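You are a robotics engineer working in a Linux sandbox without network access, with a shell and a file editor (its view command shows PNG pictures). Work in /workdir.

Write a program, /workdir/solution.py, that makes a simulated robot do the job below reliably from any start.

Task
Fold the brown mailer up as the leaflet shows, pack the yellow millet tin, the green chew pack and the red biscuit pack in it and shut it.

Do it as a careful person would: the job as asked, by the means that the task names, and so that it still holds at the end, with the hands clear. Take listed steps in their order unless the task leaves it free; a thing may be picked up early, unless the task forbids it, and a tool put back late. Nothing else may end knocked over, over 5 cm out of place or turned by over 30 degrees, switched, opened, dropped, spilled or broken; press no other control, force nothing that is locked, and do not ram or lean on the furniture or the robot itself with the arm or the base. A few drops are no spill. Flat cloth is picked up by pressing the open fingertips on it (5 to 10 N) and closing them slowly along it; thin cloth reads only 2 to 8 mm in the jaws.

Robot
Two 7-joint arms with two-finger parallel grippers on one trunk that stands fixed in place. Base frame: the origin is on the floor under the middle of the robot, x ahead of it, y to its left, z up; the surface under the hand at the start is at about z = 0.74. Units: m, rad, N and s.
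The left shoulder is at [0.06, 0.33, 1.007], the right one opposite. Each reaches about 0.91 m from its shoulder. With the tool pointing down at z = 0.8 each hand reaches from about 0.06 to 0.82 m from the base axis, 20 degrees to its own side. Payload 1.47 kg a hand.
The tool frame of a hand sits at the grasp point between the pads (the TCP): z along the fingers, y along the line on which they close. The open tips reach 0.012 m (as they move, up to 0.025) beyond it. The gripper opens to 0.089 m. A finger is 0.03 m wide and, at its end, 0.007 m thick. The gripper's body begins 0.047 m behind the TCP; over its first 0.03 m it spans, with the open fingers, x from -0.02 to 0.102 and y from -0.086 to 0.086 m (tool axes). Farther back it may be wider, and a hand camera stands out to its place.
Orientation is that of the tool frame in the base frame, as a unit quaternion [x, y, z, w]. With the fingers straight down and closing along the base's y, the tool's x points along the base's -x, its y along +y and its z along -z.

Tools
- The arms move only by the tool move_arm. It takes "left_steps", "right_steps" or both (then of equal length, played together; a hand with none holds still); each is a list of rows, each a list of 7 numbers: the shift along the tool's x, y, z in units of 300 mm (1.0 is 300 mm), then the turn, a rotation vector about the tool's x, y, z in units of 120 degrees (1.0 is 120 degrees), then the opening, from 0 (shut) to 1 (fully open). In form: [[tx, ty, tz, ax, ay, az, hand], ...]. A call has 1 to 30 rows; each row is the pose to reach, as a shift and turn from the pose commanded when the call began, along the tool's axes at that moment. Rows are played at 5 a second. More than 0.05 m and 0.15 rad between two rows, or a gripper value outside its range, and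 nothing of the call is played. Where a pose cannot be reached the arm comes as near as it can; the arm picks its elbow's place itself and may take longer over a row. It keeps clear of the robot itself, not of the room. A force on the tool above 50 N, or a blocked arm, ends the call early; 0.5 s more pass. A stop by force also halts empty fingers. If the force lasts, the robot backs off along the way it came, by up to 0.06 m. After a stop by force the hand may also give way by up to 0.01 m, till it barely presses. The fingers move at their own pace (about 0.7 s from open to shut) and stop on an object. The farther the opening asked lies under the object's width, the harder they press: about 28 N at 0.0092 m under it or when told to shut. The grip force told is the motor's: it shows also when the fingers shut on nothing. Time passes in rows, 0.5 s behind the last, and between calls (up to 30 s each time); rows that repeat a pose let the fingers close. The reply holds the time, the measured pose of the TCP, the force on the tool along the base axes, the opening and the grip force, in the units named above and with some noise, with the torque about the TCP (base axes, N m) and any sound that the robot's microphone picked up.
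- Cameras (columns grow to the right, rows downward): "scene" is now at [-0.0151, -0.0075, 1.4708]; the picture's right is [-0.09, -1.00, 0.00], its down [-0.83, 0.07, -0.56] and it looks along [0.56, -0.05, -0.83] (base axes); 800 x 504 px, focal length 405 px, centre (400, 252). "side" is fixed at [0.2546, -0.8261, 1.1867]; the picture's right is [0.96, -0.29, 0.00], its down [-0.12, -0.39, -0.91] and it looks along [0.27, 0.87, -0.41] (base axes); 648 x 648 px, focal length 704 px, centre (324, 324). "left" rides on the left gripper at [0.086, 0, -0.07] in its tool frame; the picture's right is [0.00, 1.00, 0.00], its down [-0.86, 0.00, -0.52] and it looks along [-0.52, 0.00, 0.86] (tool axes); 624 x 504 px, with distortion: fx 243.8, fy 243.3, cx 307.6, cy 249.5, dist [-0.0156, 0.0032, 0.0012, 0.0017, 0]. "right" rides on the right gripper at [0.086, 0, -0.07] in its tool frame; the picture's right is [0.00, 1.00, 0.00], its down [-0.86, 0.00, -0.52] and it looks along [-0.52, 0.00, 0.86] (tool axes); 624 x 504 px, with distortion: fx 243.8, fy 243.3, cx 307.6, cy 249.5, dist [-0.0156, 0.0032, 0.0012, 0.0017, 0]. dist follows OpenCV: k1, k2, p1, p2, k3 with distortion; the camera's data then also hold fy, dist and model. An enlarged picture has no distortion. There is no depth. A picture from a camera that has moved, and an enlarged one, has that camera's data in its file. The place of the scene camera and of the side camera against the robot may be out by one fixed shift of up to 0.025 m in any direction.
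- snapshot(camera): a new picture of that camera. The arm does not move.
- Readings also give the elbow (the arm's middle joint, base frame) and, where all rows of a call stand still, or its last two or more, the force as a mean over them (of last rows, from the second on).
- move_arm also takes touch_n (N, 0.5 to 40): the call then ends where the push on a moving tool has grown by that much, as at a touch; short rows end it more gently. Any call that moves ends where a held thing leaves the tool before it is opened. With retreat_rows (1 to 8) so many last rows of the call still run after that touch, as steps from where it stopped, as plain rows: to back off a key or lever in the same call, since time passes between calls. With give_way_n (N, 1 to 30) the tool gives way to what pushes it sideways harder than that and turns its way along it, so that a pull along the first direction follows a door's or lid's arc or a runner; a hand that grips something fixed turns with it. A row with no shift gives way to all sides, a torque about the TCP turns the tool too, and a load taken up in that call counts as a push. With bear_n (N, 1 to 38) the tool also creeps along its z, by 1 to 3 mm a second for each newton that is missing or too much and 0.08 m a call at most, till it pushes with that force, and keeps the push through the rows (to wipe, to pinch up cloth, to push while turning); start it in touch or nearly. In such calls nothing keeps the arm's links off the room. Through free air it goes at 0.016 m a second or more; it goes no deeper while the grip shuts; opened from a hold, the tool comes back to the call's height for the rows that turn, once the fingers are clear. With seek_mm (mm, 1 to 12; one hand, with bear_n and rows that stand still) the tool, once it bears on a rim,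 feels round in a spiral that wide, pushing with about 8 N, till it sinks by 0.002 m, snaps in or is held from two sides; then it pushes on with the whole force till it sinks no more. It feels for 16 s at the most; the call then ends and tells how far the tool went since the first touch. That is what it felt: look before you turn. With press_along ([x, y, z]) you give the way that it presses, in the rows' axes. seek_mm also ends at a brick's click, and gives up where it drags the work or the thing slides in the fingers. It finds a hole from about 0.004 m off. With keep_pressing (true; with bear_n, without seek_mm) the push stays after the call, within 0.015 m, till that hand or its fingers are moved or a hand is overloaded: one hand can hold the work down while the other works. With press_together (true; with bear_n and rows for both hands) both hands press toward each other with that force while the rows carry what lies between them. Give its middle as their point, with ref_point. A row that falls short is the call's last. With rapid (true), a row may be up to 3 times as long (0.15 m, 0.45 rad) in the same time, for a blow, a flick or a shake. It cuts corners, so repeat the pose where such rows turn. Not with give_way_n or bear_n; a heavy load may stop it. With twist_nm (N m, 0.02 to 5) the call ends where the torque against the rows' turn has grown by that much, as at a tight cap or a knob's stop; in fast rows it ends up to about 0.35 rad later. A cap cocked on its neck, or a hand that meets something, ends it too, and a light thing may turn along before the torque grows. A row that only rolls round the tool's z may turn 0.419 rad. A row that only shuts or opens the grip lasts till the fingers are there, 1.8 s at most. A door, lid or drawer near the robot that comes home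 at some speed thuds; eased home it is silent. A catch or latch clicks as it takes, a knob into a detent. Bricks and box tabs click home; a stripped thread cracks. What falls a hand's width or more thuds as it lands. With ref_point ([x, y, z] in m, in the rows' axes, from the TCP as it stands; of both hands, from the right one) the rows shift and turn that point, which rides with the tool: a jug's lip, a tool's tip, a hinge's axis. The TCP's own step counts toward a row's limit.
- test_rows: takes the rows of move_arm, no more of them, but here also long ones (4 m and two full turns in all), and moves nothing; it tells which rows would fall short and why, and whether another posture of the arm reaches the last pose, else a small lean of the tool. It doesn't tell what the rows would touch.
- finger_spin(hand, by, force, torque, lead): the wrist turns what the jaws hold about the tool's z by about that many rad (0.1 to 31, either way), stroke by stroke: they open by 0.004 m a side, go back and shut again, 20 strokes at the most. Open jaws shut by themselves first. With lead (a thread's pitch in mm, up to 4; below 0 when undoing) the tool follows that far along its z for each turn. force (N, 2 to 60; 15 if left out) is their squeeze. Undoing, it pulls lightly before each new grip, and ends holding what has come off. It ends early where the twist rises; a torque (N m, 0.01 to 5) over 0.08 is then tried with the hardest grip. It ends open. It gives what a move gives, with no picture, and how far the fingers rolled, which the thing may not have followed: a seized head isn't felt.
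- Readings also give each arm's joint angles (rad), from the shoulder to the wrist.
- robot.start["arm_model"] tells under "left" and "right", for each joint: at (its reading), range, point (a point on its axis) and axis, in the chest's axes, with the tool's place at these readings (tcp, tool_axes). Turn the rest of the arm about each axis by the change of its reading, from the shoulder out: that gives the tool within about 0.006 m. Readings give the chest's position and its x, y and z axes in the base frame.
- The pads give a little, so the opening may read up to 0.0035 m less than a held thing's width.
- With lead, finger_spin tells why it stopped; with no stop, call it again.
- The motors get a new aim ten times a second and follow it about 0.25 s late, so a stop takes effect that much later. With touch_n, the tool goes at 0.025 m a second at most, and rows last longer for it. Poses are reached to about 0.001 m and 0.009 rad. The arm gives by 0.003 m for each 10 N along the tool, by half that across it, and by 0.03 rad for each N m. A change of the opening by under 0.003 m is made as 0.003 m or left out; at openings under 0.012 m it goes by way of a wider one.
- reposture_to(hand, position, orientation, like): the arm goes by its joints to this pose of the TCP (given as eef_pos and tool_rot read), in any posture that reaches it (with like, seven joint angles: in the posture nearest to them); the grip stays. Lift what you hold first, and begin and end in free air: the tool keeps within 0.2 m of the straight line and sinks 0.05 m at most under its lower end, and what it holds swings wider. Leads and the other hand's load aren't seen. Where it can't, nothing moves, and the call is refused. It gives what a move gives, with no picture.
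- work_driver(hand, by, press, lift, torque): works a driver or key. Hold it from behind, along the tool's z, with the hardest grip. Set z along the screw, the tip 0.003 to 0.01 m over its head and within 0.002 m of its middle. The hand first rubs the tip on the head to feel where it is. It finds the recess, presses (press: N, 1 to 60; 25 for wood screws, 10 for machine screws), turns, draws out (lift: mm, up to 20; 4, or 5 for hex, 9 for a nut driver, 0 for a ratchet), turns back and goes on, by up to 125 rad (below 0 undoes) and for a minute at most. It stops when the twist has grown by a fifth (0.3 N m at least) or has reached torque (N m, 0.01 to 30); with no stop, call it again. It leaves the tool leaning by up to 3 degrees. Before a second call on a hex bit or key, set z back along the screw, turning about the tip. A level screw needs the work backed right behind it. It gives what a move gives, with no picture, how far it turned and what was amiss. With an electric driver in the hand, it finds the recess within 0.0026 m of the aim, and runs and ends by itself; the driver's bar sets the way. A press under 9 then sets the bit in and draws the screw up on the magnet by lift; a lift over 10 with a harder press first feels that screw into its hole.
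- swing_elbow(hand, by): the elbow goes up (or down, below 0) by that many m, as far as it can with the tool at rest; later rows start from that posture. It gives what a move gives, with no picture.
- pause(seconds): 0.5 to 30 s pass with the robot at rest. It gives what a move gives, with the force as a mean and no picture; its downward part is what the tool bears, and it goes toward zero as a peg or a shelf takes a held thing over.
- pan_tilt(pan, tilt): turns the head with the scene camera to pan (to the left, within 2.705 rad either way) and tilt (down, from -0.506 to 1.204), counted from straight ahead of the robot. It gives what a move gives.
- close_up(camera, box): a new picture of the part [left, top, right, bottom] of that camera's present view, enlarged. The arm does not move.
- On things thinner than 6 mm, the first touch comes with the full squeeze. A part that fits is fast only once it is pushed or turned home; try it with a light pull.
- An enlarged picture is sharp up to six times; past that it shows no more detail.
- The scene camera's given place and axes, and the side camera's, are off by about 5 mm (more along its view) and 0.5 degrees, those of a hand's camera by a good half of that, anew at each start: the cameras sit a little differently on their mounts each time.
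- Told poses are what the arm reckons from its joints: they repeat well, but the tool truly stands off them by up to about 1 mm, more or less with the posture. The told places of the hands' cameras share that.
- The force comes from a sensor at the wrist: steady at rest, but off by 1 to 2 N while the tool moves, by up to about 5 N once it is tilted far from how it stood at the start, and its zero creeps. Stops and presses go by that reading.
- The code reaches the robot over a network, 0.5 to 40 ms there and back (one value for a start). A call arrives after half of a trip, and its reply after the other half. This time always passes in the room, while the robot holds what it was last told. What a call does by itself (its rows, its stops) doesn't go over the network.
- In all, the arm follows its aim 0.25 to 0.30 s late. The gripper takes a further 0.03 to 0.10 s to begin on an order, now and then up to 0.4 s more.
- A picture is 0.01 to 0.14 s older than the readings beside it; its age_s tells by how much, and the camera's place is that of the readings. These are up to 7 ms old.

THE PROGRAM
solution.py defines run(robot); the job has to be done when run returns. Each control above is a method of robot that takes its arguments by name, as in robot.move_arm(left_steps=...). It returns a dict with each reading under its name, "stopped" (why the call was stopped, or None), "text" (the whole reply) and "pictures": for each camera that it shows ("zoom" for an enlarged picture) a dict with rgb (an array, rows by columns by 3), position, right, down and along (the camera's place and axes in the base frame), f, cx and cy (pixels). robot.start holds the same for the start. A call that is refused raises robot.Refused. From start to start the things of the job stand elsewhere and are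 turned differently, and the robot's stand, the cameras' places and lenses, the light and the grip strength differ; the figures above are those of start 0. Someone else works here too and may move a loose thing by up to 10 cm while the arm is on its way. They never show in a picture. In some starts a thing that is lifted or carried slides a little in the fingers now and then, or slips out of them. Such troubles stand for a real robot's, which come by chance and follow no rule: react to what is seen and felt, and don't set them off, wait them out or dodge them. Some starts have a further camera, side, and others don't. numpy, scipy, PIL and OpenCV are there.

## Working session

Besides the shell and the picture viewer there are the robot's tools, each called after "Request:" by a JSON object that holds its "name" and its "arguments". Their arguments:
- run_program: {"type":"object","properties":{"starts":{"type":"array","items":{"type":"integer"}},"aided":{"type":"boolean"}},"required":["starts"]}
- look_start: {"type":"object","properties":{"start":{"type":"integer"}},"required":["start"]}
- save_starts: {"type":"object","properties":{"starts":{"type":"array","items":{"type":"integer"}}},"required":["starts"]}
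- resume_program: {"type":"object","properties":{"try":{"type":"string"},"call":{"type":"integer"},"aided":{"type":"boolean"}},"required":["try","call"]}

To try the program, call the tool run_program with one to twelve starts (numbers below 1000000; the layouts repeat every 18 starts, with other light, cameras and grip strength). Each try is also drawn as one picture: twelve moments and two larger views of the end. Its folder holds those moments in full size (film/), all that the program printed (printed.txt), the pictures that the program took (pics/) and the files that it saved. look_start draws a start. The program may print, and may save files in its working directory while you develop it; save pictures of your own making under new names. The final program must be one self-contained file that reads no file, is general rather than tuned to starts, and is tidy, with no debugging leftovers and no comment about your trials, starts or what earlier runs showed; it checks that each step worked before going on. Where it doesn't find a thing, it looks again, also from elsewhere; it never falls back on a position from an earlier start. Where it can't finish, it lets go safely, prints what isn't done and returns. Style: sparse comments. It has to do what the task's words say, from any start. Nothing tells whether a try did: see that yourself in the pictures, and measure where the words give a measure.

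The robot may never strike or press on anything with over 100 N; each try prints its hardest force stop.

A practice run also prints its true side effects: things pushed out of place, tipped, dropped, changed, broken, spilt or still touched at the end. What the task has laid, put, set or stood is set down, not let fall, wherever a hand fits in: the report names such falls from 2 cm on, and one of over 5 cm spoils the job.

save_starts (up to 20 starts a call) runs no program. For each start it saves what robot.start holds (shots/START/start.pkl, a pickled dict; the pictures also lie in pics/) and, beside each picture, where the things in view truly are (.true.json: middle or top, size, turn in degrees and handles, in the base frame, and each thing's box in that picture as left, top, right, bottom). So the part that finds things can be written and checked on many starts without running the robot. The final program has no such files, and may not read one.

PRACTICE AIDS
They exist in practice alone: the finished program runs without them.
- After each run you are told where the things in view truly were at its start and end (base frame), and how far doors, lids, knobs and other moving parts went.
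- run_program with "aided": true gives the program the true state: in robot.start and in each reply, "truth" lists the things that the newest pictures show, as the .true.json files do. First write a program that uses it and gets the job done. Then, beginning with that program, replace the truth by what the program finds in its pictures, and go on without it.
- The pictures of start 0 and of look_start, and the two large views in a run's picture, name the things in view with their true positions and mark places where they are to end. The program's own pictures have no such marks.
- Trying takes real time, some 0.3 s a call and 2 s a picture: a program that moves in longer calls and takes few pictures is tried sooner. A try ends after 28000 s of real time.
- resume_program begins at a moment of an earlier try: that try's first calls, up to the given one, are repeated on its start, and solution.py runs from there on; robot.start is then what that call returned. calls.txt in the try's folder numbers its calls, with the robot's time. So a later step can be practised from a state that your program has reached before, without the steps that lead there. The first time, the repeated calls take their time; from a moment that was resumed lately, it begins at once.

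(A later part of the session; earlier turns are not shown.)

```bash
cd /workdir; cat src/50_grips.py src/60_fold.py src/70_lid.py
```

```text
class Grips(Sight):
    """Ways to hold the mailer."""

    DRAG_SPOTS = [((135, 0), (-135, 0)), ((0, -92), (0, 262)), ((0, -92), (0, 190)),
                  ((120, -87), (-113, 182)), ((-120, -87), (113, 182))]

    def hold(self, side, x, y, force=18.0, lean=(25, 0), cam=-360, opening=0.0, z=2 * HALF, height=170.0):
        hand, f = self.end(side)
        spot = against((x, y, z), UP, cam, lean, opening)
        self.reach(side, moved(spot, dz=12), height)
        hand.go(f, moved(spot, dz=-0.3 * force), step=5, settle=1)
        hand.bear(f, force * UP)

    def let_go(self, side):
        hand, f = self.end(side)
        hand.go(f, moved(hand.felt(f), dz=1, opening=hand.aim[6]), moved(hand.felt(f), dz=15, opening=hand.aim[6]), step=6)

    @staticmethod
    def on_front(angle, cam):
        return pose(Crease((42, -56.3, HALF), (0, -1, 0)).at(angle, 34), cam, ((angle - 90) / 3, angle - 90))

    def pinch(self, side, above, astride, closed):
        """Come down over a wall and shut the fingers on it."""
        hand, f = self.end(side)
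        self.reach(side, above)
        if not hand.go(f, astride, step=5, touch_n=6):
            raise Failed("a finger came down on the card")
        hand.go(f, moved(closed, opening=12), closed, step=4, settle=3)
        self.note(f"pinch w={hand.width():.1f}")  # dev
        if not 1.5 < hand.width() < 12:
            raise Failed("the fingers missed the wall")

    def grip_front(self, side, cam):
        """Take the front wall between the fingers, which stands it upright."""
        out = 33 * cos(np.clip(self.state["front"], 45, 90))
        above = pose((42, -56.3 - out, 80), cam, opening=40 + out)
        self.pinch(side, above, moved(above, dz=-44), self.on_front(90, cam))
        self.state["front"] = 90.0

    def pinch_end(self, side):
        """Take both ears at one end, or the finished side wall, between the fingers."""
        above = pose((96, 0, 80), -90, opening=44)
        self.pinch(side, above, moved(above, dz=-50), pose((95, 0, 30), -90))
        self.state.update({("front ear", side): 90.0, ("back ear", side): 90.0})

    def release(self, side, opening=30.0):
        hand, f = self.end(side)
        p = hand.felt(f)
        hand.go(f, moved(p, opening=hand.aim[6]), moved(p, opening=opening), settle=2)
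        hand.go(f, moved(p, *-60 * attitude(*p[3:6])[:, 2], opening=opening), step=15)

    def drag(self, shift, spin):
        """Slide and turn the flat blank under one finger of each hand, on two panels far apart."""
        before = self.frame

        def blank(t):
            yaw = before.yaw + t * spin
            return Frame(*((before.world(MIDDLE) - rz(yaw) @ MIDDLE)[:2] + t * shift), yaw)

        def stage(t, pair, side=RIGHT):
            right, left = blank(t).world([(*p, 0) for p in pair])[:, :2]
            return Frame(*(right + left) / 2, np.degrees(np.arctan2(*(right - left)[::-1])), side)

        def awkward(pair):
            x, y, _ = np.array([blank(t).world([(*p, 0) for p in pair]) for t in (0, 1)]).T
            beyond = max(0, self.edge + 25 - x.min(), np.hypot(x - 60, y + [[330], [-330]]).max() - 690)
            return abs(stage(0.5, pair).yaw + 90) + 3 * beyond

        pair = min((pair[::order] for pair in self.DRAG_SPOTS for order in (1, -1)), key=awkward)
        spot = against((np.hypot(*np.subtract(*pair)) / 2, 0, 2 * HALF), UP, -270, (15, 0))
        frames = {hand: stage(0, pair, side) for side, hand in self.rig.hands.items()}
        for hand in frames:
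            if hand.aim[2] > TABLE + 60:
                self.park(hand.side, -270)
        self.rig.move({h: [f.to_base(moved(spot, dz=dz)) for dz in (40, 12)] for h, f in frames.items()}, settle=2)
        for hand in frames:
            hand.tare()
        self.rig.move({h: [f.to_base(moved(spot, dz=-2.5))] for h, f in frames.items()}, step=5, settle=1)
        for hand, f in frames.items():
            hand.bear(f, 5.5 * UP, 3)
        way = {h: [stage(t, pair, h.side).to_base(h.at(f)) for t in np.linspace(0, 1, 7)] for h, f in frames.items()}
        self.rig.move(way, step=12, settle=1, touch_n=35)
        self.frame = blank(0.8)
        self.note(f"dragged {pair} {stage(0.5, pair).yaw + 90:.0f} by {shift} {spin:.0f}")  # dev
        self.rig.move({h: [moved(h.aim, dz=6), moved(h.aim, dz=40)] for h in frames}, step=15)


class Folds(Grips):
    def engage(self, hand, f, out, preload, on_table):
        """Creep against a cut edge until it pushes back, with the tip kept on the table if it stands there."""
        for _ in range(14):
            force = hand.force(f)
            lack = preload + 0.8 * on_table - force @ out
            if abs(lack) < 0.8:
                return
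            sink = np.clip(0.4 * (force[2] - 2.5), -1.5, 1.0) - 0.2 * lack / preload if on_table else 0.0
            stride = 3.5 if lack > preload - 0.5 else 2.0
            hand.go(f, moved(hand.at(f), *(sink * UP - np.clip(0.6 * lack, -2, stride) * out)), step=2, settle=1)
        if hand.force(f) @ out < preload / 2:
            raise Failed("found no edge to lift")

    def carry(self, hand, f, crease, radius, angles, preload, lean=0.0):
        """Lead the engaged edge round its crease. False if it slipped off the finger."""
        for a0, a1 in zip(angles, angles[1:]):
            start = moved(hand.at(f), *-crease.at(a0, radius))
            way = [moved(start, *crease.at(a, radius - 0.3)) for a in np.linspace(a0, a1, 5)[1:]]
            for p, a in zip(way, np.linspace(a0, a1, 5)[1:]):
                p[4] += np.interp(a, (50, 90), (0, lean)) - np.interp(a0, (50, 90), (0, lean))
            hand.go(f, *way, step=10, settle=1)
            force = hand.force(f)
            self.note(f"carry {a1} rad={force @ crease.along(a1):.1f} tan={force @ crease.outward(a1):.1f}")  # dev
            if a1 < 70 and np.linalg.norm(force) < 0.7:
                hand.go(f, moved(hand.at(f), *(25 * crease.away + 5 * UP)), step=8)
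                return False
            lack = preload * np.interp(a1, (30, 60), (1.0, 0.4)) - force @ crease.along(a1)
            if a1 < 60 and abs(lack) > 0.8:
                hand.go(f, moved(hand.at(f), *-np.clip(0.4 * lack, -2, 1.5) * crease.along(a1)))
        return True

    def ease_off(self, hand, f, crease, radius, a0, a1):
        start = moved(hand.at(f), *-crease.at(a0, radius))
        way = [moved(start, *crease.at(a, radius)) for a in np.linspace(a0, a1, 6)[1:]]
        hand.go(f, *way, moved(way[-1], *25 * crease.along(min(a1, 30))), step=12)

    def lift_front(self, side):
        """Hook up the front wall where it overhangs the table."""
        hand, f = self.end(side)
        crease = Crease((50, -56.3, HALF), (0, -1, 0))
        self.reach(side, pose((50, -148, 15), -270, (0, -12)))
        hand.go(f, pose((50, -146, -8), -270, (0, -12)), pose((50, -139, -8), -270, (0, -12)), step=6, settle=2)
        self.engage(hand, f, crease.away, 5.5, False)
        if not self.carry(hand, f, crease, 66, (0, 8, 16, 26, 38, 55, 92), 5.5):
            raise Failed("the front wall slipped off the finger")
        self.ease_off(hand, f, crease, 66, 92, 40)

    def lift_back(self, side):
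        """Raise the lid and back wall by the edge of a wing. Friction on the cut edge lifts them just far
        enough to stay off the table; then the finger takes them from lower down."""
        hand, f = self.end(side)
        crease, radius, out = Crease((110, 56.3, HALF), (0, 1, 0)), 161.9, rz(-19) @ vec(0, 1, 0)

        def beside(gap, z):
            return pose(crease.at(0, radius + gap) + FINGER * out + (z - HALF) * UP, -379)

        self.reach(side, beside(12, 14))
        for preload in (6, 7, 8, 8, 9):
            hand.go(f, beside(6.5, 10), beside(6.5, -1), step=4, settle=2)
            self.engage(hand, f, out, preload, True)
            lifted = self.carry(hand, f, crease, radius, (0, 1, 2.5, 6, 14, 25, 38), preload)
            if lifted:
                self.ease_off(hand, f, crease, radius, 38, 10)
            hand.go(f, beside(20, 14), beside(18, 3.5), step=8, settle=2)
            hand.tare()
            self.note("rest")  # dev
            if lifted:
                break
        hand.go(f, beside(8, 3.5), step=4, settle=1)
        self.engage(hand, f, out, 3.0, False)
        if not self.carry(hand, f, crease, radius, (9, 17, 27, 38, 50, 65, 85, 105), 4.0, 12.0):
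            raise Failed("the lid slipped off the finger")
        self.ease_off(hand, f, crease, radius, 105, 45)

    def overfold(self, side, sense):
        """Push the front (sense -1) or back wall far past upright, so that it springs back to nearly upright."""
        hand, f = self.end(side)
        away = vec(0, sense, 0)

        def finger(a, x=55.0, r=56.0):
            lean = np.interp(a, (110, 122, 147), (0, 15, 5)) if sense > 0 else 0
            return pose(Crease((x, sense * 56.3, HALF), away).at(a, r, HALF) + FINGER * away, -360, (12, lean))

        far = (112, 148) if sense > 0 else (-35, 56)
        first = self.state["back" if sense > 0 else "front"] - (8 if sense > 0 else 18)
        self.reach(side, finger(first, far[0], far[1] + 35), 260 if sense > 0 else 170)
        hand.go(f, *(finger(a, *far) for a in np.linspace(first, 122, 18)), step=14)
        self.note("122")  # dev
        inward = [finger(124, 55, far[1] - 3), finger(126)] if sense > 0 else []
        x = 55 if sense > 0 else far[0]
        hand.go(f, *inward, finger(135, x), step=12, settle=1)
        for a in (142, 148, 153, 157)[:4 if sense > 0 else 3]:
            hand.go(f, finger(a, x), step=4, settle=1)
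            self.note(f"over {a}")  # dev
            if np.linalg.norm(hand.force(f)) > 11:
                break
        outward = [finger(120, 55, far[1] - 3)] if sense > 0 else []
        hand.go(f, finger(135, x), finger(122, x), *outward, *(finger(a, *far) for a in np.linspace(118, 66, 8)),
                finger(66, far[0], far[1] + 35), step=14)
        self.note("free")  # dev

    def sweep(self, side, finger, behind, top):
        """Fold a small panel inward with the side of a finger, the hand lying out to the side."""
        hand, f = self.end(side)
        start = moved(finger(0), dy=behind)
        self.reach(side, moved(start, 60, 0, 15))
        hand.go(f, start, step=15)
        self.note("at")  # dev
        hand.go(f, *(finger(a) for a in np.linspace(0, 90, 10)), step=10)
        self.note("90")  # dev
        hand.go(f, *(finger(a) for a in np.linspace(90, top, 10)), step=8, settle=1)
        self.note("top")  # dev
        hand.go(f, *(finger(a) for a in np.linspace(top, 72, 8)), moved(finger(72), 50, 0, 25), step=12)
        self.note("free")  # dev

    def fold_ear(self, side, sense):
        """An ear is first pushed low down and far out, since else its wall gives way in its stead."""
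        def finger(a):
            wall = np.interp(a, (0, 40, 90, 168), (78, 86, 86, 70)) if sense > 0 else 90
            hinge = (95, sense * (56.3 + 31 * cos(wall)), HALF + 31 * sin(wall))
            crease = Crease(hinge, (1, 0, 0), (0, -sense * sin(wall), cos(wall)))
            return crease.push(a, 47, -270, (np.interp(a, (40, 90), (55, 60)), 0))

        self.sweep(side, finger, 25 * sense, 168)

    def erect(self, side):
        """Press on the top edges of both ears and close the fingers, which draws both long walls upright."""
        hand, f = self.end(side)
        self.reach(side, pose((98, 0, 84), -360, (0, -2), 84))
        for y, z, opening in ((0, 62, 84), (-1, 57, 76), (-2, 53, 68), (-3, 49, 62)):
            hand.go(f, pose((98, y, z), -360, (0, -2), opening), step=3, settle=1)
            self.note(f"erect {opening} z={hand.felt(f)[2]:.1f}")  # dev

    def curled(self, side):
        """Whether a side wall that is not locked has been rolled before and has sprung back."""
        return self.state["outer", side] > 35

    def roll(self, side):
        """Stand the outer wall up and turn the inner wall over it with one finger while the other backs it."""
        hand, f = self.end(side)
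        holder, g = self.end(-side)
        outer = Crease((98.3, 6, HALF), (1, 0, 0))
        top, inner = Crease((98.3, 6, 67.55), UP, (-1, 0, 0)), Crease((91.7, 6, 67.55), UP, (-1, 0, 0))

        def finger(crease, a, r, out, opening):
            return against(crease.at(a, r, HALF), crease.outward(a), -270, (out, -35), opening, -1)

        def backed(a):
            out, opening = np.interp(a, (90, 150), (20, 0)), 50.0
            for _ in range(4):
                p = finger(inner, a, np.interp(a, (90, 150), (46, 44)), out, opening)
                opening += 100.2 - (p[:3] + attitude(*p[3:6]) @ vec(0, opening / 2, 0))[0]
            return moved(p, dy=np.interp(a, (90, 150), (0, 14)))

        wide = backed(90)[6]

        def over(a):
            return finger(top, a, 52.6, 20, wide) if a < 90 else backed(a)

        def under(a):
            lean = np.interp(a, (30, 90), (40, 20)), np.interp(a, (15, 70), (0, -35))
            opening = np.interp(a, (35, 80), (0, wide))
            return pose(outer.at(a, 119, HALF), -270, lean, opening, (0, -opening / 2 - FINGER, 0))

        def astride(a):
            return against(outer.at(a, 50, HALF), outer.outward(a), -270, (50, np.interp(a, (50, 90), (0, -25))), SPAN, 1)

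        if self.curled(side):
            self.reach(side, moved(astride(36), 55, 0, 40))
            hand.go(f, *(astride(a) for a in np.linspace(36, 90, 7)), step=8)
            self.note("upright")  # dev
            hand.go(f, over(90), step=8)
            self.note("astride")  # dev
        else:
            self.reach(side, moved(under(5), 45, 0, 5))
            held = holder.at(g)
            holder.go(g, moved(held, dz=10) + vec(0, 0, 0, 0, 4.5, 0, 0), step=4, settle=1)
            hand.go(f, under(5), step=10)
            holder.go(g, moved(held, dz=-2), step=4, settle=1)
            self.note("under")  # dev
            self.confirm(("outer", side), within=7)
            self.frame = f
            hand.go(f, *(under(a) for a in np.linspace(5, 90, 18)), step=12, settle=1)
            self.note("outer")  # dev
            hand.go(f, *(over(a) for a in np.linspace(0, 90, 11)), step=8, settle=1)
            self.note("top")  # dev
        hand.go(f, *(over(a) for a in np.linspace(90, 150, 12)), step=6)
        self.note(f"150 w={hand.width():.1f}")  # dev

    def seat(self, side):
        """Pinch the rolled wall low down and press on it with the palm until its tabs click. The slots take
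        them only within a millimetre, so the fingers work the inner wall to and fro under a light push."""
        hand, f = self.end(side)
        heard = self.rig.clicks

        def astride(opening, z=29.0):
            return pose((100.2 - max(opening, 9.8) / 2, 20, z), -270, (0, -35), opening)

        for _ in range(4):
            way = np.linspace(hand.width() + 2, 12, 6)
            hand.go(f, *(astride(o, z) for o, z in zip(way, np.linspace(26, 29, 6))), astride(0), step=3, settle=3)
            self.note(f"pinch w={hand.width():.1f}")  # dev
            if hand.width() < 11:
                break
        else:
            raise Failed("the inner wall does not go down")
        if hand.width() < 7:
            raise Failed("the side wall did not come up")
        hand.go(f, moved(astride(0), opening=14), settle=3)
        hand.tare()
        hand.go(f, moved(hand.at(f), dz=-9), step=4, settle=1)
        for force in (8, 8, 16, 5, 12, 36):
            hand.bear(f, force * UP, 4)
            self.note(f"pressed z={hand.felt(f)[2]:.1f}")  # dev
            if self.rig.clicks > heard:
                break
            for opening in (0, 14):
                hand.go(f, moved(hand.at(f), opening=opening), settle=3)
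        hand.bear(f, 24 * UP, 3)
        if self.rig.clicks > heard:
            self.fixed.update({(part, side): 90.0 for part in ("outer", "top", "inner", "front ear", "back ear")})
        self.release(side)
        self.note("released")  # dev

    def tamp(self, side):
        """The wall that was rolled first can go fully home only once the long walls are upright."""
        self.hold(side, 94.5, -8, 25, (0, 0), -90, z=69, height=0)
        self.note("tamped")  # dev
        self.let_go(side)


class Lid(Folds):
    def fold_wing(self, side):
        crease = Crease((87.4, 58.5, 124), (1, 0, 0), (0, -1, 0))
        self.sweep(side, lambda a: crease.push(a, 45, -270, (75, -a / 25)), 32, 182)

    def fold_flap(self, side):
        """Pinch the tuck flap and turn it about its crease; a mere push would fold the lid instead."""
        hand, f = self.end(side)
        crease = Crease((48, 59, 177.1), UP, (0, -1, 0))

        def pinch(a, opening=0.0):
            return vec(*crease.at(a, 32), *bearing(turn((1, 0, 0), a) @ attitude(-360, 42), -360), opening)

        self.reach(side, moved(pinch(0, 50), 45, 0, 50))
        hand.go(f, pinch(0, 50), step=15)
        hand.go(f, pinch(0, 12), pinch(0), settle=3)
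        self.note(f"flap w={hand.width():.1f}")  # dev
        hand.go(f, *(pinch(a) for a in np.linspace(0, 104, 14)), settle=1)
        self.note("104")  # dev
        hand.go(f, *(pinch(a) for a in np.linspace(104, 55, 7)))
        self.release(side)
        self.note("free")  # dev

    def tuck(self, side):
        """Straddle lid and flap, squeeze the flap in until it clears the front wall, and bring the lid down."""
        lid = Crease((10, 57.5, 67.95), UP, (0, -1, 0))

        def straddle(a, flap, r, lean, gap=0.0):
            ridge = lid.at(a, 109.2)
            front = ridge + r * lid.along(a + flap) + HALF * lid.outward(a + flap)
            across = vec(0, cos(lean), -sin(lean))
            opening = (HALF + gap - (front - ridge) @ lid.outward(a)) / (across @ lid.outward(a))
            return pose(front + across * opening / 2, -360, (0, lean), opening)

        def run(*keys):
            way = [np.linspace(a, b, 7)[1:] for a, b in zip(keys, keys[1:])]
            hand.go(f, *(straddle(*k) for k in np.vstack(way)), step=8, settle=1)
            self.note(f"tuck {keys[-1][:2]} w={hand.width():.1f}")  # dev

        keys = [(0, 35, 44, 0, 12), (0, 80, 44, 0, 6), (2, 105, 42, 0, 0), (12, 114, 42, 0, 0), (34, 114, 40, 0, 0),
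                (57, 114, 40, -23, 0), (67, 110, 38, -23, 0)]
        self.reach(side, moved(straddle(*keys[0]), dz=20), 260)
        self.confirm()
        hand, f = self.end(side)
        for pair in zip(keys, keys[1:]):
            run(*pair)
        last = straddle(*keys[-1])
        back = last[:3] + attitude(*last[3:6]) @ vec(0, -last[6] / 2, 0)
        r = (back - lid.point) @ lid.along(67)
        for a in (69, 78, 86, 92):
            hand.go(f, pose(lid.at(a, r, HALF), -360, opening=58, point=(0, -29, 0)), step=5, settle=1)
            self.note(f"down {a}")  # dev
        self.let_go(side)
        self.note("free")  # dev

    def press_lid(self, side):
        hand, f = self.end(side)
        self.reach(side, pose((0, -38, 105), -360), 0)
        hand.go(f, pose((0, -38, 68), -360), step=5, settle=2)
        self.note(f"press z={hand.felt(f)[2]:.1f}")  # dev
        hand.go(f, pose((0, -38, 90), -360), pose((0, -38, 240), -360), step=20)

    def lid_down(self):
        """From the front a half shut lid has the outline of a shut one, so a hand looks at it from the side."""
        hand = self.rig.hands[RIGHT]
        self.reach(RIGHT, pose((230, 0, 280), -360, (15, 0), SPAN), 230)
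        match = Match(self.hand_view(hand), {**self.state, "lid": 90.0, "flap": 90.0})
        seen = match.fit(("lid", "flap"), self.edge)
        self.saw(match, seen, ("lid", "flap"))  # dev
        self.state["lid"] = seen["lid"]
        self.park(RIGHT)
        return seen["lid"] > 82 and seen["flap"] > 75
```

```bash
cd /workdir; cat src/80_goods.py src/90_job.py; cat dev/harness.py dev/h2.py dev/res.py dev/slide.py
```

```text
class Packing(Lid):
    def take(self, name):
        """Pick up one of the goods by its long sides, or, if it lies far off, with the hand leaning back."""
        for _ in range(6):
            x, y, yaw = self.goods[name]
            side = RIGHT if y < 0 else LEFT
            hand, home = self.home(side)
            if self.rig.hands[-side].aim[2] < TABLE + 200:
                self.park(-side)
            spot = home.local(vec(x, y, TABLE + 5))
            arm = spot[:2] - SHOULDER
            length, width = GOODS[name].size
            back = np.degrees(np.arctan2(-arm[1], -arm[0]))
            cam = back if GOODS[name].round else home.heading(yaw - home.yaw)
            far = np.linalg.norm(arm) > 680
            if far and abs(cos(cam - back)) < 0.7:
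                cam, width = cam + 90, length
            cam = -150 - (-150 - cam) % 180
            lean = 25 * np.sign(cos(cam - back)) * vec(cos(cam), sin(cam)) if far else (0, 0)
            grasp = pose(spot + 4 * far * UP, cam, lean, min(width + 36, SPAN))
            self.reach(side, moved(grasp, dz=65), 90, home)
            aim, again = hand.aim, self.find(name, hand)
            if hand.aim is not aim or np.hypot(again[0] - x, again[1] - y) > 15 or abs(sin(again[2] - yaw)) > 0.2:
                continue
            grasp[:2] = home.local(vec(*again[:2], 0))[:2]
            if hand.go(home, moved(grasp, dz=22), step=20) and hand.go(home, grasp, step=5, touch_n=6):
                for size in (width, THICK):
                    hand.go(home, moved(grasp, opening=size + 6), moved(grasp, opening=size - 4), settle=4)
                    self.note(f"took {name} w={hand.width():.1f} grip={hand.read('finger_force')}")  # dev
                    if hand.grips():
                        break
                if hand.grips() and hand.width() < size + 4:
                    hand.load = name
                    hand.go(home, moved(hand.at(home), dz=26), step=10, settle=1)
                    self.check_load(hand)
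                    return hand, home
            hand.go(home, moved(hand.at(home), opening=grasp[6]), moved(grasp, dz=65), step=15)
        raise Failed(f"could not take the {name}")

    @staticmethod
    def check_load(hand):
        if not hand.grips():
            raise Failed(f"the {hand.load} slipped out of the fingers")

    def put(self, hand, f, goal, play):
        """Lower what the hand holds until it stands, and open the fingers by some play."""
        if hand.go(f, moved(goal, dz=5), step=5, touch_n=4):
            hand.go(f, moved(goal, dz=-6), step=2, touch_n=3)
        self.check_load(hand)
        self.note(f"put dz={hand.felt(f)[2] - goal[2]:.1f} w={hand.width():.1f}")  # dev
        if hand.felt(f)[2] > goal[2] + 38:
            return False
        hand.load = None
        free = moved(hand.felt(f), opening=min(hand.width() + play, SPAN))
        hand.go(f, free, settle=3)
        hand.go(f, moved(free, *-25 * attitude(*free[3:6])[:, 2]), moved(free, dz=90), step=15)
        return True

    def in_the_way(self, x, y):
        """Whether a thing there would be met by the blank or the fingers, or lies at the end of the arm's reach."""
        start, goal = self.frame.world(MIDDLE)[:2], vec(self.edge + 150, 0)
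        t = np.clip((vec(x, y) - start) @ (goal - start) / max(np.sum((goal - start) ** 2), 1), 0, 1)
        swept = np.linalg.norm(vec(x, y) - start - t * (goal - start)) < 305
        return swept or abs(y) < 325 or np.hypot(x - 60, abs(y) - 330) > 680

    def set_aside(self, hand, home):
        """Lay what the hand has just taken on the nearest free spot out of the way."""
        name = hand.load
        x, y, yaw = self.goods[name]
        others = [place[:2] for other, place in self.goods.items() if other != name]
        spots = [(u, np.sign(y) * v) for u in np.arange(max(self.edge + 60, 400), min(self.edge + 400, 680), 20)
                 for v in np.arange(340, 520, 20)]
        spots = [s for s in spots if not self.in_the_way(s[0], s[1] - 12 * np.sign(y))
                 and all(np.hypot(s[0] - u, s[1] - v) > 115 for u, v in others) and self.bare(*s)]
        if not spots:
            raise Failed(f"no room for the {name}")
        spot = min(spots, key=lambda s: np.hypot(s[0] - x, s[1] - y))
        goal = hand.at(home)
        goal[:2] = home.local(vec(*spot, 0))[:2]
        hand.go(home, goal, step=25)
        self.put(hand, home, moved(goal, dz=-26), 24)
        self.goods[name] = (*spot, yaw)

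    def nudge(self, side, x, y, dx, dy, lean):
        """Slide one of the goods under the shut fingertips."""
        hand, f = self.end(side)
        spot = against((x, y, THICK), UP, -100, (lean, -5 - 0.45 * np.clip(y + dy, 0, 50)))
        self.reach(side, moved(spot, dz=75), 100)
        if not hand.go(f, moved(spot, dz=-6), step=4, touch_n=3) and hand.felt(f)[2] < 62:
            hand.bear(f, 4 * UP, 3)
            self.note(f"nudge {x:.0f} {y:.0f} by {dx:.0f} {dy:.0f} z={hand.felt(f)[2]:.1f}")  # dev
            hand.go(f, moved(hand.at(f), dx, dy), step=4, settle=1, touch_n=15)
            self.note("nudged")  # dev
        hand.go(f, moved(hand.at(f), dz=70))

    def fetch(self, name):
        """Take one of the goods with the hand upright, having brought it to where the hand has room for that."""
        for _ in range(5):
            x, y, _ = self.frame.local(vec(*self.find(name)[:2], 0))
            if abs(x) < 215 and abs(y) < 170:
                side = RIGHT if x > 0 else LEFT
                self.nudge(side, abs(x), y, 255 - abs(x), 0, 20)
                self.park(side)
                continue
            hand, home = self.take(name)
            if np.hypot(*hand.aim[4:6]) < 5:
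                return hand, home
            self.set_aside(hand, home)
        raise Failed(f"could not get at the {name}")

    def pack(self, name):
        """The outer two go in with the hand tilted, as its knuckles would else stand on the side wall."""
        hand, home = self.fetch(name)
        opening, x = hand.aim[6], hand.side * GOODS[name].slot
        tilt = -18 * np.sign(x) * (abs(x) > 20)
        hand.go(home, pose((275, -10, 32), np.clip(hand.at(home)[3], -300, -150), opening=opening), step=25)
        self.check_load(hand)
        f = self.frame.of(hand.side)
        hand.go(f, pose((250, -20, 32), -120, opening=opening), pose((190, -20, 88), -105, opening=opening), step=25)
        self.inject(hand, f)  # dev
        for _ in range(3):
            hand.go(f, pose((x, -12, 88), -90, opening=opening), step=25, settle=1)
            self.check_load(hand)
            self.look(still=True)
            y = -self.held_off(hand, f)
            f = self.frame.of(hand.side)
            height = 2 * HALF + 5 * cos(tilt) + hand.width() / 2 * abs(sin(tilt))
            goal = pose((x, y, height), -90, (tilt, -3 - 0.45 * max(y, 0)), opening)
            hand.go(f, moved(goal, dz=76), step=15, settle=1)
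            if self.put(hand, f, goal, 8):
                self.goods[name] = (*f.world((x, 0, 0))[:2], f.yaw)
                return self.park(hand.side, -120)
            hand.go(f, moved(goal, dz=76), step=15)
        raise Failed(f"the {name} does not go into the box")

    def packed(self, name):
        x, y, _ = self.frame.local(vec(*self.find(name)[:2], 0))
        return abs(x) < 92 and abs(y) < 58

    def crowding(self, room):
        """The places of the goods that are nearer than this to a side wall or the front wall, and their ways out."""
        for name, (x, y, yaw) in self.packing.items():
            half = vec(*GOODS[name].size) / 2
            wide, deep = half if GOODS[name].round else np.abs(rz(yaw)[:2, :2]) @ half
            side, front = 90.2 - abs(x) - wide, 54.8 + y - deep
            if min(side, front) < room:
                yield x, y, -np.sign(x) * max(0, 14 - side), max(0, 14 - front)

    def clear_walls(self):
        """The wings and the flap come down along the walls, so nothing may lie close to them."""
        for _ in range(6):
            self.reach(RIGHT, pose((0, 0, 190), -90, (0, -3)), 190)
            self.packing = self.contents(self.rig.hands[RIGHT])
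            way = next(self.crowding(8), None)
            if way is None:
                break
            x, y, dx, dy = way
            self.nudge(RIGHT, x, np.clip(y, -28, 10), dx, dy, -18 * np.clip(x / 60, -1, 1))
        self.park(RIGHT, -270)

    def put_back(self, hand):
        """Set what a hand still holds down where it came from."""
        name, home = hand.load, self.home(hand.side)[1]
        p = hand.at(home)
        goal = pose(home.local(vec(*self.goods[name][:2], TABLE + 5)), np.clip(p[3], -300, -150), opening=p[6])
        if np.linalg.norm((p - goal)[:2]) > 30:
            height = 88 if p[0] < 190 else p[2]
            hand.go(home, moved(p, dz=height - p[2]), moved(goal, dz=height - 5), moved(goal, dz=26), step=20)
        else:
            goal = moved(p, dz=5 - p[2])
        self.put(hand, home, goal, 24)


Step = namedtuple("Step", "name act hinges done")


class Job(Packing):
    def clear_table(self):
        for _ in range(6):
            strays = [name for name in GOODS if self.in_the_way(*self.find(name)[:2])]
            if not strays:
                return
            self.set_aside(*self.take(max(strays, key=lambda name: abs(self.goods[name][1]))))

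    def line_up(self):
        """Bring the blank square to the table's edge, with its front wall overhanging."""
        for _ in range(16):
            spin, middle = wrap(-90 - self.frame.yaw), self.frame.world(MIDDLE)[:2]
            depth = min(self.edge + 147, 520) if abs(spin) < 46 else self.edge + 190
            shift = vec(depth, -np.interp(self.edge, (300, 400), (0, 40))) - middle
            self.note(f"line {shift} {spin:.1f}")  # dev
            if abs(spin) < 3 and abs(shift[0]) < 5 and abs(shift[1]) < 15:
                return
            if middle[0] > self.edge + 215 and abs(spin) > 30:
                spin = 0
            self.drag(1.15 * shift, np.clip(1.4 * spin, -55, 55))
            self.look()
        raise Failed("the blank does not follow the fingers")

    def raise_front(self):
        self.line_up()
        self.park(RIGHT, -270)
        self.hold(LEFT, 0, 8, 20, (25, 10))
        self.confirm()
        self.lift_front(RIGHT)
        self.park(RIGHT, -379)
        self.let_go(LEFT)

    def raise_back(self):
        self.hold(LEFT, 0, 0, 18, (20, -25), height=0)
        self.confirm()
        self.lift_back(RIGHT)
        self.park(RIGHT)
        self.let_go(LEFT)

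    def crease_walls(self):
        self.hold(LEFT, 185, 0, 20, opening=88)
        for wall, sense in (("back", 1), ("front", -1)):
            self.confirm("back", "front")
            if self.state[wall] < 68:
                self.overfold(RIGHT, sense)
                self.park(RIGHT, -360 if sense > 0 else -270)
        self.let_go(LEFT)
        self.park(LEFT, -180)

    def fold_ears(self, side):
        hand, f = self.end(-side)
        self.grip_front(-side, -180)
        self.frame = Frame(min(500, self.edge + 240), 0)
        hand.go(self.frame.of(-side), hand.at(f), step=10, settle=1)
        self.confirm("back", pinned=1)
        for ear, sense in (("back ear", 1), ("front ear", -1)):
            if self.state[ear, side] < 76:
                self.fold_ear(side, sense)
        self.park(side, -180 if side == RIGHT else -360)
        if side == LEFT:
            hand.go(self.frame.of(-side), self.on_front(62, -180), step=8, settle=1)
        self.release(-side)
        self.park(-side, -270 if side == RIGHT else -90)

    def ears_in(self, side):
        return self.curled(side) or min(self.state["back ear", side], self.state["front ear", side]) > 72

    def roll_side(self, side):
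        first = side == LEFT and not self.curled(side)
        if first:
            self.erect(side)
        self.pinch_end(-side)
        if first:
            self.let_go(side)
        self.park(side, -270)
        self.confirm("back", "front", pinned=0)
        self.roll(side)
        self.seat(side)
        self.park(side, -90 if side == LEFT else -270)
        self.release(-side)
        if self.locked(side) and self.locked(-side):
            self.fixed.update(front=89.5, back=89.5)
            self.tamp(-side)
        self.park(-side, -270)

    def locked(self, side):
        return ("inner", side) in self.fixed

    def fold_wings(self, side):
        self.grip_front(-side, -360)
        self.confirm(pinned=1)
        if self.state["wing", side] < 78:
            self.fold_wing(side)
        if side == LEFT and self.state["flap"] < 30:
            self.fold_flap(side)
        self.park(side, -360 if side == RIGHT else -270)
        self.release(-side)
        self.park(-side, -270 if side == RIGHT else -360)

    def shut(self):
        if self.state["lid"] < 22:
            self.tuck(RIGHT)
        elif self.state["lid"] < 65:
            raise Failed("the flap has missed the box")
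        self.press_lid(RIGHT)
        self.park(RIGHT)
        self.state.update(lid=90.0, flap=90.0)

    def steps(self):
        def fold(name, act, least, *watched):
            return Step(name, act, (*watched, *least), lambda: all(self.state[k] > a for k, a in least.items()))

        yield Step("making room", self.clear_table, (), lambda: not any(self.in_the_way(*g[:2]) for g in self.goods.values()))
        yield fold("raising the front wall", self.raise_front, {"front": 25})
        yield fold("raising the back wall", self.raise_back, {"back": 25})
        yield fold("creasing the long walls", self.crease_walls, {"back": 55, "front": 55})
        for s in (RIGHT, LEFT):
            hinges = "back", "front", ("back ear", s), ("front ear", s)
            yield Step(f"folding the {NAME[s]} ears", partial(self.fold_ears, s), hinges, partial(self.ears_in, s))
        for s in (LEFT, RIGHT):
            hinges = "back", "front", ("outer", s), ("top", s), ("inner", s)
            yield Step(f"rolling the {NAME[s]} wall", partial(self.roll_side, s), hinges, partial(self.locked, s))
        for name in GOODS:
            yield Step(f"packing the {name}", partial(self.pack, name), (), partial(self.packed, name))
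        yield Step("moving the goods off the walls", self.clear_walls, (), lambda: not any(self.crowding(5)))
        yield fold("folding the right wing", partial(self.fold_wings, RIGHT), {("wing", RIGHT): 75})
        yield fold("folding the left wing and the flap", partial(self.fold_wings, LEFT), {"flap": 25, ("wing", LEFT): 75})
        yield Step("shutting the lid", self.shut, ("lid", "flap"), self.lid_down)

    def back_off(self):
        """Let go of everything, the working hand first, and draw both hands away."""
        for side in 2 * [self.rig.busy, -self.rig.busy]:
            hand = self.rig.hands[side]
            with suppress(Failed, self.rig.robot.Refused):
                if hand.load and hand.grips():
                    self.put_back(hand)
                self.fallen.add(hand.load)
                hand.load = None
                if hand.aim[2] < TABLE + 200:
                    pinching = hand.grips() and hand.width() > 1.5
                    self.release(side, min(hand.width() + 20, SPAN) if pinching else hand.aim[6])
                self.park(side)

    def attempt(self, step, before):
        """Do a step and look whether it worked."""
        try:
            step.act()
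            self.look(*step.hinges)
        except (Failed, self.rig.robot.Refused) as trouble:
            print(f"{step.name}: {trouble}")
            self.failed()  # dev
            self.back_off()
            self.look(*dict.fromkeys(step.hinges + before.hinges))
        return step.done()

    def work(self):
        steps, at, tries = list(self.steps()), 0, Counter()
        try:
            self.survey()
            at = self.first  # dev
            while at < len(steps):
                step, before = steps[at], steps[max(at - 1, 0)]
                tries[at] += 1
                if tries[at] > 5:
                    raise Failed(f"{step.name} does not work")
                self.begin(step)  # dev
                if self.attempt(step, before):
                    at += 1
                elif at > 1 and not before.done():
                    at -= 1
        except Exception as trouble:
            self.back_off()
            import traceback; print(traceback.format_exc())  # dev
            print(f"Stopped, as {trouble}. Not done: {', '.join(step.name for step in steps[at:])}.")
        else:
            print("The mailer is folded, packed and shut.")


def run(robot):
    Job(Rig(robot)).work()

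import pickle, time as _time
np.set_printoptions(precision=1, suppress=True, linewidth=220)
_TN={'front wall':'front','back wall':'back','lid':'lid','tuck flap':'flap'}
for _s,_n in NAME.items():
    for _a,_b in (('front ear','front ear'),('back ear','back ear'),('lid wing','wing'),('outer wall','outer'),('wall top','top'),('inner wall','inner')):
        _TN[f'{_n} {_a}']=(_b,_s)
def short(k): return k if isinstance(k,str) else NAME[k[1]][0].upper()+k[0].replace(' ear','E').replace('front','f').replace('back','b')
class Spy:
    """wraps the robot: keeps the truth, logs odd replies"""
    def __init__(s,robot):
        s._r=robot; s.start=robot.start; s.Refused=robot.Refused; s.th={}; s.ang={}; s.fresh=set(); s.calls=0; s.note(robot.start); s.pics=[]; s.cams={}
    def note(s,r):
        if 'truth' in r:
            s.fresh=set(); s.seen={t['name'] for t in r['truth']}
            for t in r['truth']:
                s.th[t['name']]=t
                if 'now' in t: k=_TN[t['name'][13:]]; s.ang[k]=t['now']; s.fresh.add(k)
    def __getattr__(s,name):
        f=getattr(s._r,name)
        def call(*a,**k):
            r=f(*a,**k); s.calls+=1; s.note(r); s.last=r if 'left_eef_pos' in r else s.last
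            if name in('move_arm','pause','reposture_to','swing_elbow'):
                ex=[l for l in r['text'].split('\n') if not l.startswith(('stops so','time','left_','right_','left joints','right joints','chest','head','truth'))]
                if ex: print(f'  >>#{s.calls}',' | '.join(ex)[:260])
            for n,p in r.get('pictures',{}).items():
                if n in('scene','side'): s.cams[n]=p
            return r
        return call
    def frame(s):
        m=s.th['brown mailer']; A=[[0,0]]; B=[m['centre'][:2]]
        for n,t in s.th.items():
            k=_TN.get(n[13:])
            if k in s.fresh and (k in('front','back') or k[0]=='outer'): A.append(PANELS[k][1]); B.append(t['pivot'][:2])
        A=np.array(A,float); B=np.array(B)*1000; a=A-A.mean(0); b=B-B.mean(0)
        yaw=m['yaw']
        if len(A)>2:
            y2=np.degrees(np.arctan2((a[:,0]*b[:,1]-a[:,1]*b[:,0]).sum(),(a*b).sum())); yaw+=np.clip(wrap(y2-yaw),-0.45,0.45)
        return Frame(*(B.mean(0)-rz(yaw)[:2,:2]@A.mean(0)),yaw)
class Dev:
    def __init__(s,job): s.j=job; s.spy=job.rig.robot
    def say(s,tag='',near=True):
        j=s.j; f=j.frame; spy=s.spy; t=spy.frame(); m=spy.th['brown mailer']
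        out=f"#{spy.calls} {tag} d{f.local(t.origin)[:2]}/{wrap(t.yaw-f.yaw):.1f}"+(f" tilt{m['tilt']}" if m.get('tilt') else '')
        old=getattr(s,'old',{}); ch={k:v for k,v in spy.ang.items() if abs(v-old.get(k,0))>1.0 or tag.startswith('CHECK') and abs(v)>1.5}; s.old={**old,**ch}
        out+=' '+' '.join(f"{short(k)}={v:.0f}" for k,v in ch.items())
        for h in j.rig.hands.values():
            F=h.force(f)
            if np.abs(F).max()>0.8: out+=f" F{h.name[0]}{F}"
        if near:
            ps={h.name:h.measured() for h in j.rig.hands.values()}; qs={h.name:h.read('joint angles') for h in j.rig.hands.values()}
            hh=hand_hand(ps['left'],ps['right']); aa,low=arm_arm(qs,ps)
            if hh[0]<25: out+=f" !hh{hh[0]:.0f}{hh[1]}"
            if aa<25: out+=f" !aa{aa:.0f}"
            if low<25: out+=f" !low{low:.0f}"
            for n,p in ps.items():
                if abs(qs[n][6])>2.9: out+=f" !q7{n[0]}{qs[n][6]:.1f}"
                c={k:v for k,v in hand_card(p,t,spy.ang).items() if v<4 and k[0]!='tip'}
                if c: out+=f" !{n[0]}:"+','.join(f"{k[0]}-{short(k[1])}{v:.0f}" for k,v in c.items())
                z=min((v[:,2].min()-740,k) for k,v in cloud(p).items() if k!='tip')
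                if z[0]<15: out+=f" !{n[0]}z{z[0]:.0f}{z[1]}"
        print(out)
    def q(s):
        print('   ',' '.join(h.name[0]+str(np.round(h.read('joint angles'),2).tolist()) for h in s.j.rig.hands.values()))
    def shot(s,tag='',cam='side',at=(0,30,70),half=260):
        spy=s.spy; c=spy.cams.get(cam) or spy.start['pictures'].get(cam)
        if c is None: c=spy.snapshot(camera=cam)['pictures'][cam]
        v=s.j.frame.world(at)/1000-np.array(c['position']); z=v@c['along']
        u=c['cx']+c['f']*(v@c['right'])/z; w=c['cy']+c['f']*(v@c['down'])/z; d=c['f']*half/1000/z
        H,W=c['rgb'].shape[:2]; e=d*H/W
        r=spy.close_up(camera=cam,box=[int(max(0,u-d)),int(max(0,w-e)),int(min(W,u+d)),int(min(H,w+e))])
        im=r['pictures']['zoom']['rgb']; im=cv2.resize(im,(int(im.shape[1]*420/im.shape[0]),420),interpolation=cv2.INTER_AREA)
        im=((im/255.)**0.8*255).astype('u1'); cv2.putText(im,f'{spy.calls} {tag}',(4,16),0,0.55,(255,255,0),2); spy.pics.append(im)
        rows=[[]]
        for p in spy.pics[-12:]:
            if sum(q.shape[1] for q in rows[-1])+p.shape[1]>1760: rows.append([])
            rows[-1].append(p)
        W=max(sum(q.shape[1] for q in r) for r in rows)
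        cv2.imwrite('shots.png',np.vstack([np.pad(np.hstack(r),((0,0),(0,W-sum(q.shape[1] for q in r)),(0,0))) for r in rows])[...,::-1])

EDGES={0:300,1:350,2:400,3:350,4:350,5:400,6:300,7:350,8:350,9:300,10:300,11:250,12:350,13:300,14:300,15:250,16:400,17:300}
TINS=[(600,274),(528,185),(591,289),(595,308),(658,289),(484,370),(728,50),(573,291),(472,360),(528,264),(678,356),(463,267),(645,334),(666,159),(503,408),(531,177),(634,356),(515,312)]
def start(robot,cls=None):
    spy=Spy(robot); j=(cls or globals().get('Job') or globals().get('Lid') or Folds)(Rig(spy)); j.frame=Frame(450,0)
    if 'brown mailer' not in spy.th: spy.snapshot(camera='scene')
    j.frame=spy.frame(); j.dev=Dev(j); j.note=j.dev.say
    def look(): j.frame=spy.frame(); j.angle=dict(spy.ang)
    j.look=look; look()
    tin=spy.th.get('yellow millet tin')
    j.layout=int(np.argmin(np.hypot(*(np.array(TINS)-1000*np.array(tin['centre'][:2])).T))) if tin else -1
    j.edge=EDGES.get(j.layout,300)-2; print('layout',j.layout)
    return j,spy

import builtins, json
_log=open('log.txt','w'); RESUME=None
def print(*a,show=False):
    builtins.print(*a,file=_log,flush=True)
    s=str(a[0]) if a else ''
    if show or not s.startswith(('#','  >>','   ')): builtins.print(*a)
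class DevJob(Job):
    first=0; shown=0; n=0; stage='survey'; t0=0
    def note(s,tag=''):
        if s.aided: s.dev.say(tag)
        else: print(f"#{s.spy.calls} {tag} "+' '.join(f"F{h.name[0]}{h.force(s.frame)}" for h in s.rig.hands.values()))
    def keep(s,view,tag,**k):
        cv2.imwrite(f'v{s.n:03d}.jpg',view.rgb[...,::-1],[cv2.IMWRITE_JPEG_QUALITY,96])
        s.data.append(dict(tag=tag,pic=dict(position=view.place/1000,right=view.axes[0],down=view.axes[1],along=view.axes[2],f=view.f,cx=view.centre[0]+.5,cy=view.centre[1]+.5),
            hidden=cv2.imencode('.png',view.hidden)[1],edge=s.edge,call=s.spy.calls,th=dict(s.spy.th),ang=dict(s.spy.ang),**k)); s.n+=1
        pickle.dump(s.data,open('views.pkl','wb'))
    def saw(s,m,st,hinges):
        out=f"look v{s.n} {m.agreement(st):.2f} at {st['x']:.0f},{st['y']:.0f},{st['yaw']:.0f}"; bad=m.agreement(st)<0.85; T=None
        if s.aided:
            t=s.spy.frame(); e=t.local(Match.frame(st).origin)[:2]; dy=wrap(st['yaw']-t.yaw); T=(*t.origin[:2],t.yaw)
            A=[(k,a) for k,a in s.spy.ang.items() if k in s.spy.fresh and abs(st[k]-a)>(6 if k in hinges else 12)]
            out+=f" err{e}/{dy:.1f} "+' '.join(f"{short(k)}={st[k]:.0f}/{a:.0f}" for k,a in A); bad|=bool(A) or np.abs(e).max()>5 or abs(dy)>2.5
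        print(f"#{s.spy.calls} {out} | "+' '.join(f"{short(k)}={st[k]:.0f}" for k in hinges),show=bad and s.shown<4); s.shown+=bad
        s.keep(m.view,s.stage,before=dict(m.before),state=dict(st),hinges=hinges,frame=T)
    def found(s,name,f,view):
        out=f"#{s.spy.calls} find v{s.n} {name} {None if f is None else vec(*f)}"; bad=False
        if s.aided and f is not None:
            t=s.spy.th[name]; e=vec(*f[:2])-1000*np.array(t['centre'][:2]); out+=f" err{e}"; bad=np.abs(e).max()>20
        print(out,show=bad); s.keep(view,'find '+name,found=f)
    def inside(s,spots,view):
        out=f"#{s.spy.calls} inside v{s.n}"; bad=len(spots)<3
        for n,p in spots.items():
            out+=f" {n[:3]}{vec(*p)}"
            if s.aided: e=vec(*p[:2])-s.spy.frame().local(1000*np.array(s.spy.th[n]['centre']))[:2]; out+=f"e{e}"; bad|=np.abs(e).max()>4
        print(out,show=bad); s.keep(view,'inside',found=spots)
    def held(s,hand,f,off):
        e=off-(f.local(1000*np.array(s.spy.th[hand.load]['centre']))[1]-hand.felt(f)[1]) if s.aided else 0
        print(f"#{s.spy.calls} held off {off:.1f} err {e:.1f}",show=abs(e)>6 or abs(off)>6)
    def inject(s,*a): pass
    def failed(s):
        s.note('CHECK failed'); s.dev.shot('fail '+s.stage[:14],'scene')
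        if 'side' in s.spy.start.get('pictures',{}): s.dev.shot('fail','side')
    def begin(s,step):
        s.note('CHECK'); s.stage=step.name; i=[t.name for t in s.steps()].index(step.name)
        builtins.print(f"{i}@{s.spy.calls}",end=' ')
        print('#BEGIN',i,s.spy.calls,step.name,repr(dict(first=i,edge=float(s.edge),mend=(s.mend[0].tolist(),s.mend[1].tolist()),state={k:round(float(v),2) for k,v in s.state.items()},fixed=s.fixed,goods={k:[round(float(a),1) for a in g] for k,g in s.goods.items()})))
    def survey(s):
        if not RESUME: return super().survey()
        for k,v in RESUME.items(): setattr(s,k,v)
        s.mend=tuple(np.array(a) for a in s.mend); s.set_backdrop(s.snapshot('scene')); s.edge=RESUME['edge']
        m=Match(s.backdrop,s.state); blank=cv2.dilate(m.shape(m.outlines(s.state)),np.ones((9,9)))
        s.clutter=cv2.dilate(np.float32(s.backdrop.card>blank),np.ones((5,5)))
def make(robot,cls=None):
    spy=Spy(robot); spy.last=robot.start; j=(cls or DevJob)(Rig(spy)); j.spy=spy; j.aided='truth' in robot.start; j.dev=Dev(j); j.data=[]
    if j.aided and 'brown mailer' not in spy.th: spy.snapshot(camera='scene')
    return j
def run(robot):
    j=make(robot); j.work(); j.note('CHECK end')
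    if j.aided:
        f=j.spy.frame(); print('END',j.spy.calls,' '.join(f"{short(k)}={v:.0f}" for k,v in j.spy.ang.items() if abs(v-90)>3),[f.local(1000*np.array(j.spy.th[n]['centre'])) for n in GOODS])
# res.py RUN STEP [nth]: writes dev/r.py so that a resumed run starts at that step; prints the call
import sys
L=[l for l in open(f'/workdir/runs/{sys.argv[1]}/log.txt') if l.startswith(f'#BEGIN {sys.argv[2]} ')][int(sys.argv[3]) if len(sys.argv)>3 else 0]
open('/workdir/dev/r.py','w').write('RESUME='+L[L.index('{'):]); print(L[:L.index('{')])
import sys,re,glob
for r in sorted(sum((glob.glob(f'/workdir/runs/{a}*') for a in sys.argv[1:]),[])):
    t=open(r+'/log.txt').read(); t=t[t.find('#BEGIN 3'):]; t=t[:t.find('#BEGIN 4')] if '#BEGIN 4' in t else t
    o=[]
    for l in t.split('\n'):
        m=re.match(r'#\d+ (122|free) d\[ *(\S+) +(\S+?) *\]/(\S+)',l)
        if m: o.append(f"{float(m[3]):.0f}/{m[4]}")
        m=re.match(r'#\d+ look .*\| (back=\d+ front=\d+)',l)
        if m: o.append(m[1].replace('back=','b').replace(' front=','f'))
    print(r[-3:],' '.join(o))
```

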